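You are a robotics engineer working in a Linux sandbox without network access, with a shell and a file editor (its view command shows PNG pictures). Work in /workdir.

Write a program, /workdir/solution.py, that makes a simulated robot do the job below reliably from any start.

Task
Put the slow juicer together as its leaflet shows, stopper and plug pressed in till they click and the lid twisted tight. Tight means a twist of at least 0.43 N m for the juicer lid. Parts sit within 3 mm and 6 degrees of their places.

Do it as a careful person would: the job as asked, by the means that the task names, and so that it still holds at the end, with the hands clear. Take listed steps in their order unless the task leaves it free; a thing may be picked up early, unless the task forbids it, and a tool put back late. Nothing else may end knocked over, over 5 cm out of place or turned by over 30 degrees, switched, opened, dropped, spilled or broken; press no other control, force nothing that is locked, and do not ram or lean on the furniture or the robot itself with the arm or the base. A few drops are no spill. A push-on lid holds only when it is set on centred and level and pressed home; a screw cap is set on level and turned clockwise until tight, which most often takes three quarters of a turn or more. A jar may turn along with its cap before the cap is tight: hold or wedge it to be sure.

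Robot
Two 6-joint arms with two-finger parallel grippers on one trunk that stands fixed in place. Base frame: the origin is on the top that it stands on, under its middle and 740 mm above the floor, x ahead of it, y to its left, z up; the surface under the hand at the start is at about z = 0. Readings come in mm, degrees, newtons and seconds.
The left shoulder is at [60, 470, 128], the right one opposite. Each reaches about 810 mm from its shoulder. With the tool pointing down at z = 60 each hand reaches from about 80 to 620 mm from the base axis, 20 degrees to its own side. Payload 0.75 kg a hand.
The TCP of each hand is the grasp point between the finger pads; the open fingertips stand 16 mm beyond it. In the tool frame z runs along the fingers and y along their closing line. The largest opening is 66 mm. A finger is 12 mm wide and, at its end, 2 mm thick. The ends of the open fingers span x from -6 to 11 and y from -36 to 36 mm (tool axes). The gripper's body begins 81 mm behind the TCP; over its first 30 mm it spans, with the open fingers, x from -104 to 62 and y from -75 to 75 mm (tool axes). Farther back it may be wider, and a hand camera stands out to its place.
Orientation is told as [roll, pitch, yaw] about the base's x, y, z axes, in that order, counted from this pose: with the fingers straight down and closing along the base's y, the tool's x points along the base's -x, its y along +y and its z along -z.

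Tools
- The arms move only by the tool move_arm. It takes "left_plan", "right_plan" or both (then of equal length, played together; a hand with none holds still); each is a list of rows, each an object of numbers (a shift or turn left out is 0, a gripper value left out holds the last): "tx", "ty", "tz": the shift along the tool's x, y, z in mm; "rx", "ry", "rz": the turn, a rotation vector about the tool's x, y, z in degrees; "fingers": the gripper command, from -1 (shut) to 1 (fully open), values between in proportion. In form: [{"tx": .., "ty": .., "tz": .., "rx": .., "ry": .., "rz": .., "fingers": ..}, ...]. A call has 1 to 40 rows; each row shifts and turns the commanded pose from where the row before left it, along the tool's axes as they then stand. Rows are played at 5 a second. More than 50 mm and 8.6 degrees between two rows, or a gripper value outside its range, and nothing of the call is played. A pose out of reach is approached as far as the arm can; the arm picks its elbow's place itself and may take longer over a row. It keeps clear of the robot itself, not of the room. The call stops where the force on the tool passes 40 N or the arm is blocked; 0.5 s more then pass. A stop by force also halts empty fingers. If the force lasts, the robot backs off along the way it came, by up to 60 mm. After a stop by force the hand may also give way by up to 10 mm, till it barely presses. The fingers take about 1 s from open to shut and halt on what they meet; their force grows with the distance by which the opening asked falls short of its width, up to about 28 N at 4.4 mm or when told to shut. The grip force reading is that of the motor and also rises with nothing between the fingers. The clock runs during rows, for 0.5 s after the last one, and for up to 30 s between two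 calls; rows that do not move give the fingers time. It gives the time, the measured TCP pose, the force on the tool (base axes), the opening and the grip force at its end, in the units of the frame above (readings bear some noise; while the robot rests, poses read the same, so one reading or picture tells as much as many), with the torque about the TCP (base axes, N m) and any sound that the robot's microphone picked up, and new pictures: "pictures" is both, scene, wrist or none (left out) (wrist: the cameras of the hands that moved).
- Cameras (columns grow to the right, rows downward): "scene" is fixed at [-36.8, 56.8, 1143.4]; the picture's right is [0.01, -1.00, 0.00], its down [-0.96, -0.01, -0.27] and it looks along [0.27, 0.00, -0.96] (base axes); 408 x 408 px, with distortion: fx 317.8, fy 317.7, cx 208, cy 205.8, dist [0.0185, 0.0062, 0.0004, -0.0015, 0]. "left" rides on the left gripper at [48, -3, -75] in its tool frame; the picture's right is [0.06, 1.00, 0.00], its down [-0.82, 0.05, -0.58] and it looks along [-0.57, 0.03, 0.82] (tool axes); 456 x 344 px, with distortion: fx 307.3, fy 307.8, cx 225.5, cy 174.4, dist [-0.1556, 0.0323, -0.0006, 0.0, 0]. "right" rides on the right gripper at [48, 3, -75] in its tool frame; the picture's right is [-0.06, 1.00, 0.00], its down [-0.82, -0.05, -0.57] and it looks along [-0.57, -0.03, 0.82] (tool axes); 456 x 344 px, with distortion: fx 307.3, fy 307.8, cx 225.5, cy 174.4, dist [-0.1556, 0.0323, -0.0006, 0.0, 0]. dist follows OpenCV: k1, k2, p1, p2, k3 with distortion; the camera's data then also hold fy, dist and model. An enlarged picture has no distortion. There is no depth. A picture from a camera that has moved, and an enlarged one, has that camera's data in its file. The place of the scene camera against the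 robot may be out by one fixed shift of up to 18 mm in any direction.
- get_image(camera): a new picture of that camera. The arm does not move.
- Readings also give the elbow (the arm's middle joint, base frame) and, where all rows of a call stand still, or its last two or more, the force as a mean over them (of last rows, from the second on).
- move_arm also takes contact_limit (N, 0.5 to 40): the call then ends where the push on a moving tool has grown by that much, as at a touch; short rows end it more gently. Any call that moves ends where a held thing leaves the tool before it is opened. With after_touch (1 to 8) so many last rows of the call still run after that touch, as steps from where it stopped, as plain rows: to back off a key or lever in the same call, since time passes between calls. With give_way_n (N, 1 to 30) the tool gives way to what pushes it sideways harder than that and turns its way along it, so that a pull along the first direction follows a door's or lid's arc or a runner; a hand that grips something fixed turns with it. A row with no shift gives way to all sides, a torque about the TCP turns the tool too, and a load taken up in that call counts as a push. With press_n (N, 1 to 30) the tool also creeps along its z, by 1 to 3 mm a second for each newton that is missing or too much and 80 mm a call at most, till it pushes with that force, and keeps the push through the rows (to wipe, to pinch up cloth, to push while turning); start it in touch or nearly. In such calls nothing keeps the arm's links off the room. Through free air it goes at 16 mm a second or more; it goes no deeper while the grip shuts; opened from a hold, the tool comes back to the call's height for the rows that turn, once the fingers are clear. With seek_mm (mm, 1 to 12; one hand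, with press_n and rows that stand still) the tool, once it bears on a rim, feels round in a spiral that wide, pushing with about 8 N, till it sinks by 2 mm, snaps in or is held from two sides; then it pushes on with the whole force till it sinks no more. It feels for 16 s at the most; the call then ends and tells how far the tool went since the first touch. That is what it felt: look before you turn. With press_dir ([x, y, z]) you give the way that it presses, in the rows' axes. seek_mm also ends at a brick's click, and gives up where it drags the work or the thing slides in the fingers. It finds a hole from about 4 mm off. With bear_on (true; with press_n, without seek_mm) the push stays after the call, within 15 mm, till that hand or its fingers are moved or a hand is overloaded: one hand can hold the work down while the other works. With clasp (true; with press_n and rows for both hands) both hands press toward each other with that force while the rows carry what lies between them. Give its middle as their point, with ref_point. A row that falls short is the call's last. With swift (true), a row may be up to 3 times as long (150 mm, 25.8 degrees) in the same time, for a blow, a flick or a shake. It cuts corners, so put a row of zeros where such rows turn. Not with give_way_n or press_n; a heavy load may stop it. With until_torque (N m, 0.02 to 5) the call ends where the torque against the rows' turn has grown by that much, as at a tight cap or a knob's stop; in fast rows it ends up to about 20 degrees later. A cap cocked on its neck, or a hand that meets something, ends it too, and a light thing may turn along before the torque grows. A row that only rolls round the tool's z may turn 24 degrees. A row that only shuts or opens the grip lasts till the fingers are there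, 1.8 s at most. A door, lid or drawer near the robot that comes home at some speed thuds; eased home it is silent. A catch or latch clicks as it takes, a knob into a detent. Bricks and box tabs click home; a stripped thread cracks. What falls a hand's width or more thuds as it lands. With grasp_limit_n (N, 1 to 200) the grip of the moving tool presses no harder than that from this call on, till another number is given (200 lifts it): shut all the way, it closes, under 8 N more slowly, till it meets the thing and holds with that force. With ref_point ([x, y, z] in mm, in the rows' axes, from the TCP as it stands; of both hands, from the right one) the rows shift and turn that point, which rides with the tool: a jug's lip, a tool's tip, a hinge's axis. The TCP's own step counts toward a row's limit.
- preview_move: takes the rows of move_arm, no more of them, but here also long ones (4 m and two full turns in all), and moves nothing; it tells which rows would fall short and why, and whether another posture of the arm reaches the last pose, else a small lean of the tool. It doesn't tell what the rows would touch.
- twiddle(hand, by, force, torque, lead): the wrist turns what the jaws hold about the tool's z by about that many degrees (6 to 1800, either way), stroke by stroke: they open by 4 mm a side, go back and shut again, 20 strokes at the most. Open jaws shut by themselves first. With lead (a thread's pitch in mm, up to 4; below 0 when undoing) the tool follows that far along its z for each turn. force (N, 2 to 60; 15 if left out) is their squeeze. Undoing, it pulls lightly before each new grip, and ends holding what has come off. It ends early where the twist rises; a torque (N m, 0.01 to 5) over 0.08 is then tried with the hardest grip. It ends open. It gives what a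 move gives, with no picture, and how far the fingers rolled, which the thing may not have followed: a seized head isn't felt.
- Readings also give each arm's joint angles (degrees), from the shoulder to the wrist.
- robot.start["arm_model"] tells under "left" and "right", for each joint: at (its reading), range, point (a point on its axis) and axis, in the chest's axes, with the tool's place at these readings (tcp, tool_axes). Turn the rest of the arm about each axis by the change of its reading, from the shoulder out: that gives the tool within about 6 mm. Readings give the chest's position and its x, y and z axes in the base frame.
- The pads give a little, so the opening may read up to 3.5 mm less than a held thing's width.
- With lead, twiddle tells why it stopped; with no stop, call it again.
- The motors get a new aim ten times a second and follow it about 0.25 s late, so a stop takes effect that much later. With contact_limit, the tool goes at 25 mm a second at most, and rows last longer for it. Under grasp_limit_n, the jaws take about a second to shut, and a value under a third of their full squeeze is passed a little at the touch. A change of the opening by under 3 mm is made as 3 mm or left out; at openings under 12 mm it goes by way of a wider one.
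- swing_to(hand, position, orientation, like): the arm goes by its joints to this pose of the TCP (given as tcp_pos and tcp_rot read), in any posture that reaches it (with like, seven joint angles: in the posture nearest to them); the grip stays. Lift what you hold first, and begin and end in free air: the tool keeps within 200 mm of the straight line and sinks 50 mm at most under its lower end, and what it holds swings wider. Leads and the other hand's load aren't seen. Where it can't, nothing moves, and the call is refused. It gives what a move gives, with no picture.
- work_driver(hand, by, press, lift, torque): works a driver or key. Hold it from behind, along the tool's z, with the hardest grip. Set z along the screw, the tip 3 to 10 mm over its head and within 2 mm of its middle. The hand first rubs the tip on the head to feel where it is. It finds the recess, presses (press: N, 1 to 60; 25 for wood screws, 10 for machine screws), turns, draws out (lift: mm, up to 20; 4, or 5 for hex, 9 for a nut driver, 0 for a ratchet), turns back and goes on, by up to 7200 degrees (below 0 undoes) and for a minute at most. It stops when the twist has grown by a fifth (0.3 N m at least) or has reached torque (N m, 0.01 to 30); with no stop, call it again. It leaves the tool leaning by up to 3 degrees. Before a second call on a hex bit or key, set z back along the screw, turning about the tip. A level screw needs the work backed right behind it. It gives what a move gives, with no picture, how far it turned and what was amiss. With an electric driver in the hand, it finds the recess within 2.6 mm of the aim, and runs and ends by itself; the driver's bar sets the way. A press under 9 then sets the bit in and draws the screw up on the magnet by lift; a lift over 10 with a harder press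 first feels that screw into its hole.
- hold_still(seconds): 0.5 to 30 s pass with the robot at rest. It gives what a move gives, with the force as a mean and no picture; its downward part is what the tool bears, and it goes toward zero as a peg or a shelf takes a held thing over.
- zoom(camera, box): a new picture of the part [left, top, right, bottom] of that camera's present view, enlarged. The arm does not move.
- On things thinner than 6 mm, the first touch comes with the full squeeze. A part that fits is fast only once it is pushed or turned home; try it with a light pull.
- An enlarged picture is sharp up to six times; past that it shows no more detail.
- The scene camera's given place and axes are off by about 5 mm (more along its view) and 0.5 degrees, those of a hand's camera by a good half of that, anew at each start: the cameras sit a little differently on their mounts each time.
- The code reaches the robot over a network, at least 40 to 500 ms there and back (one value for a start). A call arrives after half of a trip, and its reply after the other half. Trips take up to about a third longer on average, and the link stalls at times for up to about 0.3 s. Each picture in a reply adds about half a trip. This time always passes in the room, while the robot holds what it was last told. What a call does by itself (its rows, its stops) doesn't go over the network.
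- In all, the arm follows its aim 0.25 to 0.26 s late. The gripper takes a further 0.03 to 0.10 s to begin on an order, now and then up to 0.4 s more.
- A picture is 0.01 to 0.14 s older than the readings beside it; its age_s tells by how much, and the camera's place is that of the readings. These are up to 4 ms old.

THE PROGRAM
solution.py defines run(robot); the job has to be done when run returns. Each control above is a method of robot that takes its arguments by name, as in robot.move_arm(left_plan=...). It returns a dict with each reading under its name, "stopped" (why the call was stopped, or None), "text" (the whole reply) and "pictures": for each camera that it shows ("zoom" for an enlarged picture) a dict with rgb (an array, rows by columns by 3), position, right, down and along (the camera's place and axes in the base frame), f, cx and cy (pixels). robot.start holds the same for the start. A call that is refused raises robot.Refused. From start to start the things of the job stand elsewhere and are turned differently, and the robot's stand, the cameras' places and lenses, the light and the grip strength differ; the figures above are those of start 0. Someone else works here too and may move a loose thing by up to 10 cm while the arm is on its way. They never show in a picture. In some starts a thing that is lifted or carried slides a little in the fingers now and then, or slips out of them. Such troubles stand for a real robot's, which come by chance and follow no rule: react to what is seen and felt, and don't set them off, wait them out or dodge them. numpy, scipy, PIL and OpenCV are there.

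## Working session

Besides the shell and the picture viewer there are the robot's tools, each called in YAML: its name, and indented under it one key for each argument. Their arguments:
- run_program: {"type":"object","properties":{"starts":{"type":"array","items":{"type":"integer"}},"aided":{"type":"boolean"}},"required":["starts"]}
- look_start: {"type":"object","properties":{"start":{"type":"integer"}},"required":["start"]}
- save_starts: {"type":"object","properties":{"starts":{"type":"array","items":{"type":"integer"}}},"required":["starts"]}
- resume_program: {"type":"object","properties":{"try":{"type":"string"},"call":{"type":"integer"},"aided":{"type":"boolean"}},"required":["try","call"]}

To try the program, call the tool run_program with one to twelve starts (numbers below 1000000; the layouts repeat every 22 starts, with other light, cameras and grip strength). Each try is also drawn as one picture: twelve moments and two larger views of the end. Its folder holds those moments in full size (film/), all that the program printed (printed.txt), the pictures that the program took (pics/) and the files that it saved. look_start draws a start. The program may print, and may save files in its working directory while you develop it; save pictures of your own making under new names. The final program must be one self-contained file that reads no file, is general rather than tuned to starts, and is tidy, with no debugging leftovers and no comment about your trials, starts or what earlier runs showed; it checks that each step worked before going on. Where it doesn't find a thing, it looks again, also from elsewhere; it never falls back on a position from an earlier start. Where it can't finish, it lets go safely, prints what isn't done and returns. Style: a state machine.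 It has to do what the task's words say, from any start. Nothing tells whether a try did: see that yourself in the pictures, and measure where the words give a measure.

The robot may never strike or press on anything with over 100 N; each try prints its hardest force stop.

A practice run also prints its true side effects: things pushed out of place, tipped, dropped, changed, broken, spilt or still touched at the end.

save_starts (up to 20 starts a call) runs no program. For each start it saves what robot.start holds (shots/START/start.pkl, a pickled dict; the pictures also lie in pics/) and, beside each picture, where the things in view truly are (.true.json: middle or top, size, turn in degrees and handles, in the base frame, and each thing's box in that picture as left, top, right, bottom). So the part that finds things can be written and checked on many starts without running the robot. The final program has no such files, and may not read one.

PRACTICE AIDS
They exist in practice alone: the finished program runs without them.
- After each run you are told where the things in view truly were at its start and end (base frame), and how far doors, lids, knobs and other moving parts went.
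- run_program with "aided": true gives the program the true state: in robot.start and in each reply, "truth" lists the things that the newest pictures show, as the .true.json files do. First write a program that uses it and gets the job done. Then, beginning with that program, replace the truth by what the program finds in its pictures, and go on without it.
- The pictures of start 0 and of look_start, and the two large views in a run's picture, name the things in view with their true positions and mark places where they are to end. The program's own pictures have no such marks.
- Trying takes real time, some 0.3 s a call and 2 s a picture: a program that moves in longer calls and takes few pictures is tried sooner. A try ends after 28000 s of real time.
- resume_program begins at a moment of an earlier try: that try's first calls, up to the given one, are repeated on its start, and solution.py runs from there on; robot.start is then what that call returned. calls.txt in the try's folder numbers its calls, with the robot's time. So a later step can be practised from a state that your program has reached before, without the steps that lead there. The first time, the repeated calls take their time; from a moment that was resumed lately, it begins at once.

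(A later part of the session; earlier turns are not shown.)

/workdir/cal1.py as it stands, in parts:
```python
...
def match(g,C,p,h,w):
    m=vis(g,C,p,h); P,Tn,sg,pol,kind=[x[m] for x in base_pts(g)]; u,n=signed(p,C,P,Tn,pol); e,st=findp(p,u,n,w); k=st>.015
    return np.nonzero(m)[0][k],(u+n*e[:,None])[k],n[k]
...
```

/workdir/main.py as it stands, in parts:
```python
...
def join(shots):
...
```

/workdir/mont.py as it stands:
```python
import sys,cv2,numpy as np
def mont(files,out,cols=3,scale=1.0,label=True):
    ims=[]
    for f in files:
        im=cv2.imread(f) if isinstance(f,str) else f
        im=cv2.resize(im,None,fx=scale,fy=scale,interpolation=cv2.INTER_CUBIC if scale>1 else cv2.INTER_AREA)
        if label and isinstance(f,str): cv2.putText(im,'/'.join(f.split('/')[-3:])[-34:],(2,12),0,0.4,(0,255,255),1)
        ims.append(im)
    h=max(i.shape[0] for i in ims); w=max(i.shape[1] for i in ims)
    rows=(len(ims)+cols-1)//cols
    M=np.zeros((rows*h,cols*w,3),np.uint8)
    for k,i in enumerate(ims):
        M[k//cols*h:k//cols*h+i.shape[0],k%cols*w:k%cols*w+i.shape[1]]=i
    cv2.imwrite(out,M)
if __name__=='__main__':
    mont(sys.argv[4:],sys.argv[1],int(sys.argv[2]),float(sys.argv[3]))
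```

View /workdir/tmp/m1.png

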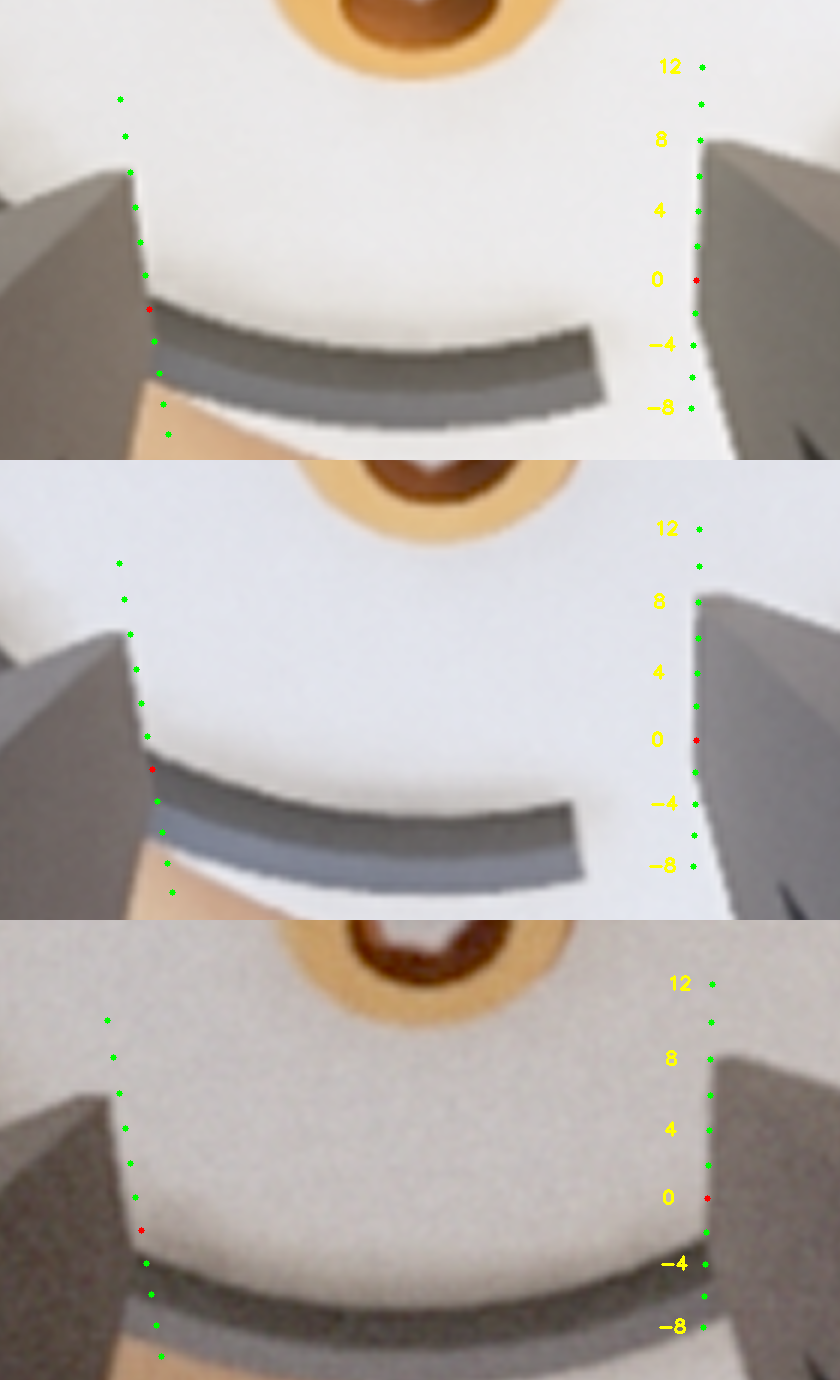

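```bash
cd /workdir; grep -h "^  inspect" runs/03[4-9]*/log.txt runs/04*/log.txt | python -c "
import sys,re,collections
T=collections.defaultdict(list)
for l in sys.stdin:
    m=re.match(r'\s*inspect (.*?) (\d) ([\d.]+) (?:\(\'\[(.*?)\] z\S+ (\d+)\)|False) T\[(.*?)\] z(\S+) tilt (\d+)',l)
    if not m or not m[4]: continue
    e=sum((float(a)-float(b))**2 for a,b in zip(m[4].split(),m[6].split()))**.5
    ok=e<8 and abs(int(m[5])-int(m[8]))<25
    T[m[1],ok].append(m[3][1:]+('' if m[2]=='3' else '/'+m[2])+('' if ok or e>8 else 'x'))
for k in sorted(T): print(k,' '.join(sorted(T[k])))
"
```

```text
('auger', False) .19 .23 .29 .29/2 .30 .30/2 .41/1 .42/1 .46/1
('auger', True) .43/2 .47 .50 .50 .50 .51 .54 .54 .54 .54/2 .55 .66 .67/2
('cage', True) .70
('drum', False) .07 .07 .16 .26
('drum', True) .73 .77 .78
('hopper', False) .86 .86 .86 .86 .87
('hopper', True) .96
('juice cup', True) .61 .61 .66 .67 .68
('lid', True) .65 .70
('plug', False) .11 .14/2
('plug', True) .56/2 .62 .62 .62/2 .63/2 .64/2 .64/2 .69/2
('pulp cup', False) .26 .27 .29 .30 .32 .41/1 .42/1
('pulp cup', True) .60 .61 .61 .62 .63 .63 .70 .79 .79
('pusher', False) .14 .22/1 .23/1 .23/1 .28/1 .33/1 .50
('pusher', True) .48 .50/2 .53 .53 .55 .55
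('seal', False) .15 .17 .20 .20/2 .21 .21 .22 .27 .27/2 .28 .64x .64x
('seal', True) .61 .61 .76
('sieve', True) .82 .90 .95 .95 .96
('stopper', False) .10 .69
('stopper', True) .44/1 .51/2 .62/1 .63 .63 .63/2 .72/1
('strainer', True) .54 .69 .72 .72/1 .73 .76
```

```bash
cd /workdir; python brief.py runs/039_start44 | cut -c1-900 | grep -v "^== \(seal\|cage\|strainer\|auger\|lid\)"; python brief.py runs/039_start27 | cut -c1-700 | grep "drum\|off \|stopper\|plug"; python brief.py runs/039_start28 | cut -c1-600 | grep -A3 "TROUBLE"
```

```text
##### runs/039_start44
 > survey call 0 find False missing [] > calibrate call 11 off [10.5 -4.1] yaw 0.9 [0.4 -0.0 -0.0 -4.3 -1.8 -4.8 -1.4 2.2 -0.3 -0.3 -0.1 0.3 -0.7 1.0 -6.0 0.1 0.0 -0.1] [-0.9 -0.3 0.1 2.4 0.6 -1.3 20.0 -2.3 0.3 0.0 0.4 -0.6 -3.3 -3.1 -1.8 0.1 0.2 0.2] > survey call 56
== pulp cup right lean 0 cost 0.0   call 64 t 210 l l g h h d l
== juice cup right lean 10 cost 0.4   call 92 t 256 l l g h h d l
== sieve left lean 0 cost 0.0   call 124 t 301 l l g H(0.93 3.7 -0.4 0.7 1.2 -0.7 6.5 e[0, 0, -1] t1) H(0.92 3.4 -0.1 -0.3 0.4 -0.1 5.6 e[0, 0, 0] t1) d MOVED[157](sieve [2, 0, -4] t0) l
== drum left lean 20 cost 1.1   call 160 t 362 MOVED[161](drum [-22, -45, 0] t0) L(FAILED0.06 e[2, 46, 0] t0.2/0) TROUBLE approach the drum is not where it was > recover call 162 > survey call 163 drum 0.83 at [452.7 144.5] z-0.0 tilt 0 T[453.0 145.0] z0 tilt 0 yaw -90 > inspect call 172 inspect drum 3 0.73 ('[452.2 145.1] z-0.8', 0) T[453.0 145.0] z0 tilt 0 yaw -90 17s
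== drum left lean 20 cost 1.0   call 180 t 418 l l g H(0.77 0.2 1.0 -0.4 -0.5 -1.1 5.0 e[-1, 1, 5] t2) h D(0.5 -0.3 7.7 t0.9) H(0.50 -0.1 0.2 0.7 -1.4 0.3 -0.8 e[1, -1, -2] t0) MOVED[224](sieve [0, 4, 3] t6) d L(0.39 e[0, 0, 10] t3.7/5) TROUBLE verify the drum is 1.3 mm beside and 4.7 mm above its place, tilted by 4 degrees > recover call 228 > survey call 229
== drum right lean 0 cost 0.0   call 238 t 509 L(0.64 e[-1, 0, 14] t4.0/5) L(0.70 e[-1, -1, 15] t4.0/5) g MOVED[254](drum [1, -2, -1] t4) H(0.68 0.0 -1.0 3.8 1.4 -0.5 -1.3 e[0, 0, 7] t3) h D(1.0 0.7 8.6 t2.1) h D(4.6 2.2 1.5 t1.5) MOVED[291](drum [-6, -2, -1] t9) L(0.50 e[5, 2, 10] t3.9/9) TROUBLE verify the drum is 2.9 mm beside and 6.4 mm above its place, tilted by 4 degrees > recover call 294 > survey call 295
== drum right lean 0 cost 0.0   call 303 t 597 L(0.39 e[2, 0, 12] t4.8/9) L(0.63 e[1, 0, 11] t8.6/9) g MOVED[318](drum [2, 0, 1] t8) H(0.73 0.3 0.9 3.5 -0.8 -1.3 -2.7 e[0, 1, 9] t5) h d L(0.61 e[1, 1, -1] t0.1/0)
== stopper left lean 10 cost 0.5   call 349 t 664 l l g h h s0.79 d p10:11.9 p14:11.6 l > click call 383 G(0.8 -0.4 3.3) p10:24.3 p14:24.1 [395] snap p18:23.2 l
== plug right lean 0 cost 0.0   call 400 t 751 l l g h h s0.72 d p10:10.7 [434] snap p14:10.0 l
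== sieve left lean 0 cost 0.2  TOUCHUP call 439 t 816 L(0.88 e[0, 0, 4] t5.3/6) L(0.89 e[0, 0, 4] t5.4/6) g MOVED[451](sieve [-1, 2, 0] t5) H(0.57 5.9 0.6 -13.8 3.3 1.8 1.1 e[-6, -3, 21] t6) MOVED[455](juice cup [4, -1, 0] t0) D(0.4 -0.4 7.7 t1.6) MOVED[470](juice cup [0, -4, 0] t0) MOVED[470](sieve [-2, -4, 0] t0) l PRINT verify: the sieve is 5.7 mm beside and -0.6 mm above its place, tilted by 0 degrees
== sieve left lean 0 cost 0.5  TOUCHUP call 473 t 872 l l g h d MOVED[500](sieve [-6, 0, 3] t19) L(FAILED0.40 e[7, 0, 6] t0.8/19) TROUBLE verify the sieve doesn't show in its place > recover call 503 > survey call 505 find True missing ['sieve'] > search call 514 L(0.86 e[0, 0, 14] t19.2/19)
== sieve left lean 10 cost 0.1   call 517 t 940 L(0.89 e[0, 0, 14] t19.3/19) L(0.90 e[0, 0, 14] t19.2/19) g MOVED[533](drum [2, -2, 6] t5) MOVED[533](stopper [1, -3, 12] t5) MOVED[533](plug [0, -2, 0] t5) MOVED[534](drum [-1, 2, -7] t0) MOVED[534](stopper [0, 3, -13] t0) H(0.86 1.0 0.4 1.7 -2.5 0.6 0.6 e[0, 0, 14] t21) h MOVED[538](drum [0, 1, 5] t4) MOVED[538](plug [-1, 2, 10] t4) MOVED[540](drum [0, -1, -5] t0) MOVED[540](plug [0, 0, -8] t0) D(2.4 -0.2 0.0 t0.9) MOVED[554](sieve [4, 7, -4] t0) l
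== hopper right lean 10 cost 0.3   call 829 t 1404 l l g H(0.97 0.1 -0.5 0.5 5.1 -0.1 -2.7 e[0, 0, 6] t6) h d l
== pusher right lean 20 cost 1.3   call 858 t 1451 l l g h h d l PRINT verify: the pusher is 4.1 mm beside and 2.0 mm above its place, tilted by 0 degrees
== pusher right lean 20 cost 1.3   call 906 t 1516 L(0.72 e[-2, -2, 3] t0.5/0) L(0.61 e[-2, -2, 2] t1.4/0) g H(0.57 -2.2 -0.1 3.9 0.2 -1.5 -0.2 e[0, 0, 0] t0) h d l
== pulp cup right lean 10 cost 1.0  TOUCHUP call 957 t 1577 l
== sieve left lean 0 cost 0.4  TOUCHUP call 959 t 1583 l
END t 1607 calls 964 |base T[320 -71] z0 |pulp cup T[320 -203] z12 |juice cup T[318 60] z12 |sieve T[319 60] z68 |drum T[320 -71] z105 |stopper T[321 7] z119 |plug T[318 -150] z119 |seal T[320 -70] z111 |cage T[319 -70] z110 |strainer T[320 -70] z110 |auger T[320 -71] z120 |lid T[320 -71] z145 |hopper T[320 -71] z225 |pusher T[320 -70] z194 |
 > survey call 0 find False missing [] > calibrate call 11 off [-2.8 3.9] yaw -0.5 [-0.1 0.5 -0.0 1.0 1.3 -4.2 3.3 2.9 -0.4 -0.0 -0.5 -0.1 0.6 -1.5 2.4 -0.1 -0.0 -0.1] [-0.1 0.3 -0.1 1.4 -0.5 -0.4 -7.7 1.7 -0.4 0.0 -0.2 -0.1 1.1 -1.4 1.3 0.3 -0.0 -0.0] > survey call 56
== drum left lean 0 cost 0.3   call 162 t 391 l l g h h d L(0.62 e[-1, 0, 0] t4.6/0) PRINT verify: the drum is 0.7 mm beside and 0.3 mm above its place, tilted by 5 degrees
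== drum right lean 0 cost 0.0   call 212 t 477 L(0.66 e[0, -1, 3] t0.3/0)
== stopper left lean 10 cost 0.5   call 215 t 494 l l g h h s0.82 d [249] snap p10:11.5 l
== plug right lean 0 cost 0.0   call 254 t 567 l l g h h s0.80 [283] snap d l
END t 1485 calls 736 |base T[285 -51] z0 |pulp cup T[280 -183] z12 |juice cup T[290 81] z12 |sieve T[291 81] z68 |drum T[285 -52] z105 |stopper T[290 26] z119 |plug T[279 -131] z119 |seal T[285 -51] z111 tilt 1 |cage T[284 -52] z110 |strainer T[285 -51] z110 |auger T[285 -51] z119 tilt 1 |lid T[285 -52] z145 |hopper T[285 -52] z225 |pusher T[284 -52] z194 |
== lid left lean 30 cost 2.9   call 498 t 1049 L(0.62 e[2, 1, 2] t0.1/0) L(0.60 e[2, 1, 1] t0.1/0) g H(0.55 0.3 1.1 0.3 0.2 -0.6 -0.1 e[2, 1, 2] t0) [515] thud stopped in row 10 (left hand): the held thing left the tool; the commanded pose is now the measured one TROUBLE carry the left arm stopped in row 10 (left hand): the held thing left the tool; the commanded pose is now the measured one > recover call 515 > survey call 518 lid 0.60 at [260.8 165.2] z-0.0 tilt 0 T[260.0 164.0] z0 tilt 0 yaw 73 > inspect call 527 inspect lid 3 0.70 ('[261.6 165.1] z1.3', 0) T[260.0 164.0] z0 tilt 0 yaw 73 1
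== lid right lean 30 cost 2.8   call 535 t 1149 L(0.57 e[1, 2, 0] t0.0/0) L(0.55 e[1, 2, 0] t0.0/0) g H(0.52 0.1 0.6 -0.0 -0.0 -0.5 -0.1 e[1, 1, 2] t1) H(0.52 -0.0 -0.0 0.0 -0.0 -0.1 0.0 e[0, 1, 3] t1) d L(0.53 e[0, 0, 0] t0.1/0) > tighten call 573 g r-0.01 r0.58 r0.65 r0.78 r0.27 r-0.01 L(0.57 e[0, 2, 0] t0.1/0)
== hopper right lean 10 cost 0.3   call 606 t 1298 l l g MOVED[618](hopper [-8, -4, 1] t2) H(0.92 1.1 0.7 0.2 -0.5 0.2 -8.7 e[-2, -1, 0] t0) h d l
== pusher right lean 20 cost 1.6   call 640 t 1356 l l G(-1.6 -1.1 -4.6) h h d l
```

```bash
cd /workdir; awk '/^== drum/{n++} n==2||n==3' runs/039_start44/log.txt | cut -c1-330 | sed 's/ seen [0-9.]* / /' | head -40; ls runs/039_start44 | grep drum; sed -n '205,228p' runs/039_start44/calls.txt | cut -c1-150
```

```text
== drum left lean 20 cost 1.0   call 180 t 418 real 417
  look drum  sup 0.69 col 0.78 [0.7 -0.9 -0.2] at [452.9 144.3] z-0.9 tilt 0.2 T[453.0 145.0] z0 tilt 0 yaw -90
  look drum  sup 0.73 col 0.79 [-0.2 0.6 0.1] at [452.7 144.9] z-0.9 tilt 0.1 T[453.0 145.0] z0 tilt 0 yaw -90
   [193] come_down [0.8 0.4 -1.2] P -0/2.7 1/0.2 -1/18.2 -2/13.0 -0/7.3 -1/1.9 -1/0.9 -1/-1.2
    [194] MOVED drum [453.0 145.0 25.0] [452.0 147.0 25.0] 0
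  hold sup 0.77 k 1.00 n 1 [0.2 1.0 -0.4 -0.5 -1.1 5.0] open 3.0 tilt 2.2 at [448.2 150.7] z19.8 T[449.0 150.0] z15 tilt 2 yaw -94
  hold sup 0.70 k 1.00 n 1 [0.1 -0.2 1.2 -0.1 0.0 -0.3] open 3.0 tilt 1.3 at [318.6 -69.2] z153.4 T[318.0 -68.0] z151 tilt 2 yaw -94
   [212] come_down  7.7 foot [0.5 -0.3 7.7] tilt 0.9 [10.7 -16.5 5.5] 3.0 P -23/0.6 -23/32.9 -24/29.4 -23/26.2 -22/27.4 -23/20.2 -22/17.5 -23/15.4 -23/13.5 -22/8.0 -20/7.6 -19/7.7 -15/7.7
  hold sup 0.50 k 1.00 n 1 [-0.1 0.2 0.7 -1.4 0.3 -0.8] open 3.0 tilt 0.7 at [321.1 -69.4] z124.0 T[320.0 -68.0] z126 tilt 0 yaw -93
    [224] MOVED sieve [321.0 63.0 80.0] [321.0 67.0 83.0] 6
   [224] come_down  -0.7 foot [0.6 1.3 -0.7] tilt 0.1 [15.5 -18.1 5.2] 3.2 P -20/3.4 -20/-3.6 -19/5.8 -18/3.8 -17/1.5 -15/1.0 -15/-0.7
  look drum  sup 0.39 col 0.71 [0.9 -1.0 4.7] at [321.5 -69.5] z109.7 tilt 3.7 T[321.0 -69.0] z100 tilt 5 yaw -92
 TROUBLE verify the drum is 1.3 mm beside and 4.7 mm above its place, tilted by 4 degrees
 > recover call 228 t 496 real 495
 > survey call 229 t 499 real 496
  find True missing []
== drum right lean 0 cost 0.0   call 238 t 509 real 509
  look drum  sup 0.64 col 0.61 [-1.4 -0.5 4.4] at [320.0 -69.3] z114.1 tilt 4.0 T[321.0 -69.0] z100 tilt 5 yaw -92
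  look drum  sup 0.70 col 0.60 [0.1 -0.7 0.5] at [320.0 -69.9] z114.7 tilt 4.0 T[321.0 -69.0] z100 tilt 5 yaw -92
   [253] come_down [-0.5 0.6 0.4] P -27/6.0 -25/1.2 -25/-0.2 -25/25.8 -24/20.5 -25/17.4 -25/12.4 -24/6.1 -24/0.4
    [254] MOVED drum [320.0 -69.0 135.0] [321.0 -71.0 134.0] 4
  hold sup 0.68 k 1.00 n 1 [0.0 -1.0 3.8 1.4 -0.5 -1.3] open 2.5 tilt 2.9 at [320.0 -71.8] z146.1 T[320.0 -72.0] z139 tilt 3 yaw -89
  hold sup 0.68 k 1.00 n 1 [-0.0 -0.1 0.2 -0.3 0.2 0.0] open 2.5 tilt 1.2 at [320.4 -69.5] z156.3 T[320.0 -70.0] z154 tilt 1 yaw -88
   [274] come_down  8.6 foot [1.0 0.7 8.6] tilt 2.1 [11.9 13.0 11.4] 2.5 P -30/6.0 -31/1.8 -30/1.5 -31/-0.6 -31/32.2 -28/27.6 -28/23.7 -27/20.3 -27/19.2 -26/14.8 -25/12.0 -25/9.1 -18/9.4 -13/9.6 -9/8.6
  hold sup 0.63 k 1.00 n 1 [-0.0 -0.0 0.0 -0.0 1.4 0.1] open 2.5 tilt 0.5 at [319.6 -71.4] z129.9 T[319.0 -71.0] z130 tilt 0 yaw -88
   [290] come_down  1.5 foot [4.6 2.2 1.5] tilt 1.5 [15.7 13.2 23.9] 3.2 P -5/-1.5 -6/8.5 -6/7.8 -6/4.7 -2/4.8 1/3.6 1/2.1 4/1.6 6/1.5
    [291] MOVED drum [322.0 -69.0 139.0] [316.0 -71.0 138.0] 9
  look drum  sup 0.50 col 0.59 [1.0 2.7 6.4] at [320.8 -68.9] z111.4 tilt 3.9 T[316.0 -71.0] z101 tilt 9 yaw -87
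 TROUBLE verify the drum is 2.9 mm beside and 6.4 mm above its place, tilted by 4 degrees
 > recover call 294 t 587 real 580
 > survey call 295 t 589 real 581
  find True missing []
d018_drum_look.jpg
d020_drum_inspect.jpg
d021_drum_inspect.jpg
d022_drum_inspect.jpg
d023_drum_look.jpg
d024_drum_look.jpg
d025_drum_hold.jpg
d026_drum_hold.jpg
d027_drum_hold.jpg
d028_drum_look.jpg
d030_drum_look.jpg
d031_drum_look.jpg
d032_drum_hold.jpg
d033_drum_hold.jpg
d034_drum_hold.jpg
d035_drum_look.jpg
d037_drum_look.jpg
d038_drum_look.jpg
d039_drum_hold.jpg
d040_drum_hold.jpg
d041_drum_look.jpg
205 469.9 s move_arm
206 471.1 s move_arm
207 472.3 s move_arm
208 473.5 s move_arm
209 474.7 s move_arm
210 475.9 s move_arm
211 477.1 s move_arm
212 478.3 s move_arm
213 479.9 s move_arm
214 480.0 s get_image
215 481.3 s move_arm
216 482.5 s move_arm
217 483.7 s move_arm
218 484.7 s move_arm
219 485.7 s move_arm
220 486.9 s move_arm
221 488.1 s move_arm
222 489.3 s move_arm
223 490.3 s move_arm
224 491.3 s move_arm
225 493.1 s move_arm
226 495.1 s move_arm
227 496.5 s move_arm
228 496.6 s get_image
```

```bash
cd /workdir; d=runs/039_start44; python mont.py tmp/m1.png 3 0.7 $d/d024_drum_look.jpg $d/d025_drum_hold.jpg $d/d026_drum_hold.jpg $d/d027_drum_hold.jpg $d/d028_drum_look.jpg $d/d033_drum_hold.jpg; for r in runs/035* runs/039*; do awk '/^== drum/{p=1} /^== stopper/{p=0} p' $r/log.txt | grep -o "hold sup.*\|come_down  .*foot\|look drum.*" | awk '/hold/{h++} h>=1' | sed 's/hold sup.*\[\(.*\)\] open.* yaw \(.*\)/H(\1 | \2)/; s/look drum.* yaw \(.*\)/L\1/; s/come_down  \(.*\) foot/d\1/' | sed 's/H([^ ]* [^ ]* [^ ]* [^ ]* [^ ]* /H(/' | tr '\n' ' '; grep "^   base" $r/log.txt | sed 's/.*yaw/ base/' | tr '\n' ' '; grep -o "off .* yaw [-0-9.]*" $r/log.txt | sed 's/.*yaw/C/' | tr '\n' ' '; echo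 ${r: -7}; done
```

```text
H(0.2 | -91) H(-0.8 | -89) d0.5 L-90  base -90 C 0.6 start22
H(3.1 | -93) H(0.4 | -90) d0.7 L-89  base -90 C 0.2 start23
H(3.7 | -91) H(0.4 | -87) d0.3 L-87  base -87 _start7
H(1.0 | -92) H(-0.4 | -89) d1.5 L-89  base -90 _start9
H(-2.1 | -80) H(0.1 | -92) d1.3 L-92 L-92  base -93 C -0.5 start27
H(0.5 | -90) H(0.1 | -94) d0.5 L-94  base -95 C -0.4 start28
H(3.8 | -90) H(-0.0 | -87) d0.5 L-87  base -87 C -1.4 start29
H(2.4 | -92) H(1.5 | -92) d0.1 L-91  base -90 C -0.7 start30
H(-0.5 | -90) H(-0.0 | -89) d-0.5 L-89  base -90 C -0.3 start31
H(0.3 | -90) H(-0.1 | -90) d0.1 L-90  base -90 C 0.3 start32
H(4.1 | -94) H(0.1 | -88) d3.2 H(-0.0 | -88) d-1.7 L-87  base -88 C -0.8 start33
H(5.0 | -94) H(-0.3 | -94) d7.7 H(-0.8 | -93) d-0.7 L-92 L-92 L-92 H(-1.3 | -89) H(0.0 | -88) d8.6 H(0.1 | -88) d1.5 L-87 L-87 L-87 H(-2.7 | -83) H(-0.1 | -90) d-0.1 L-90  base -90 C 0.9 start44
```

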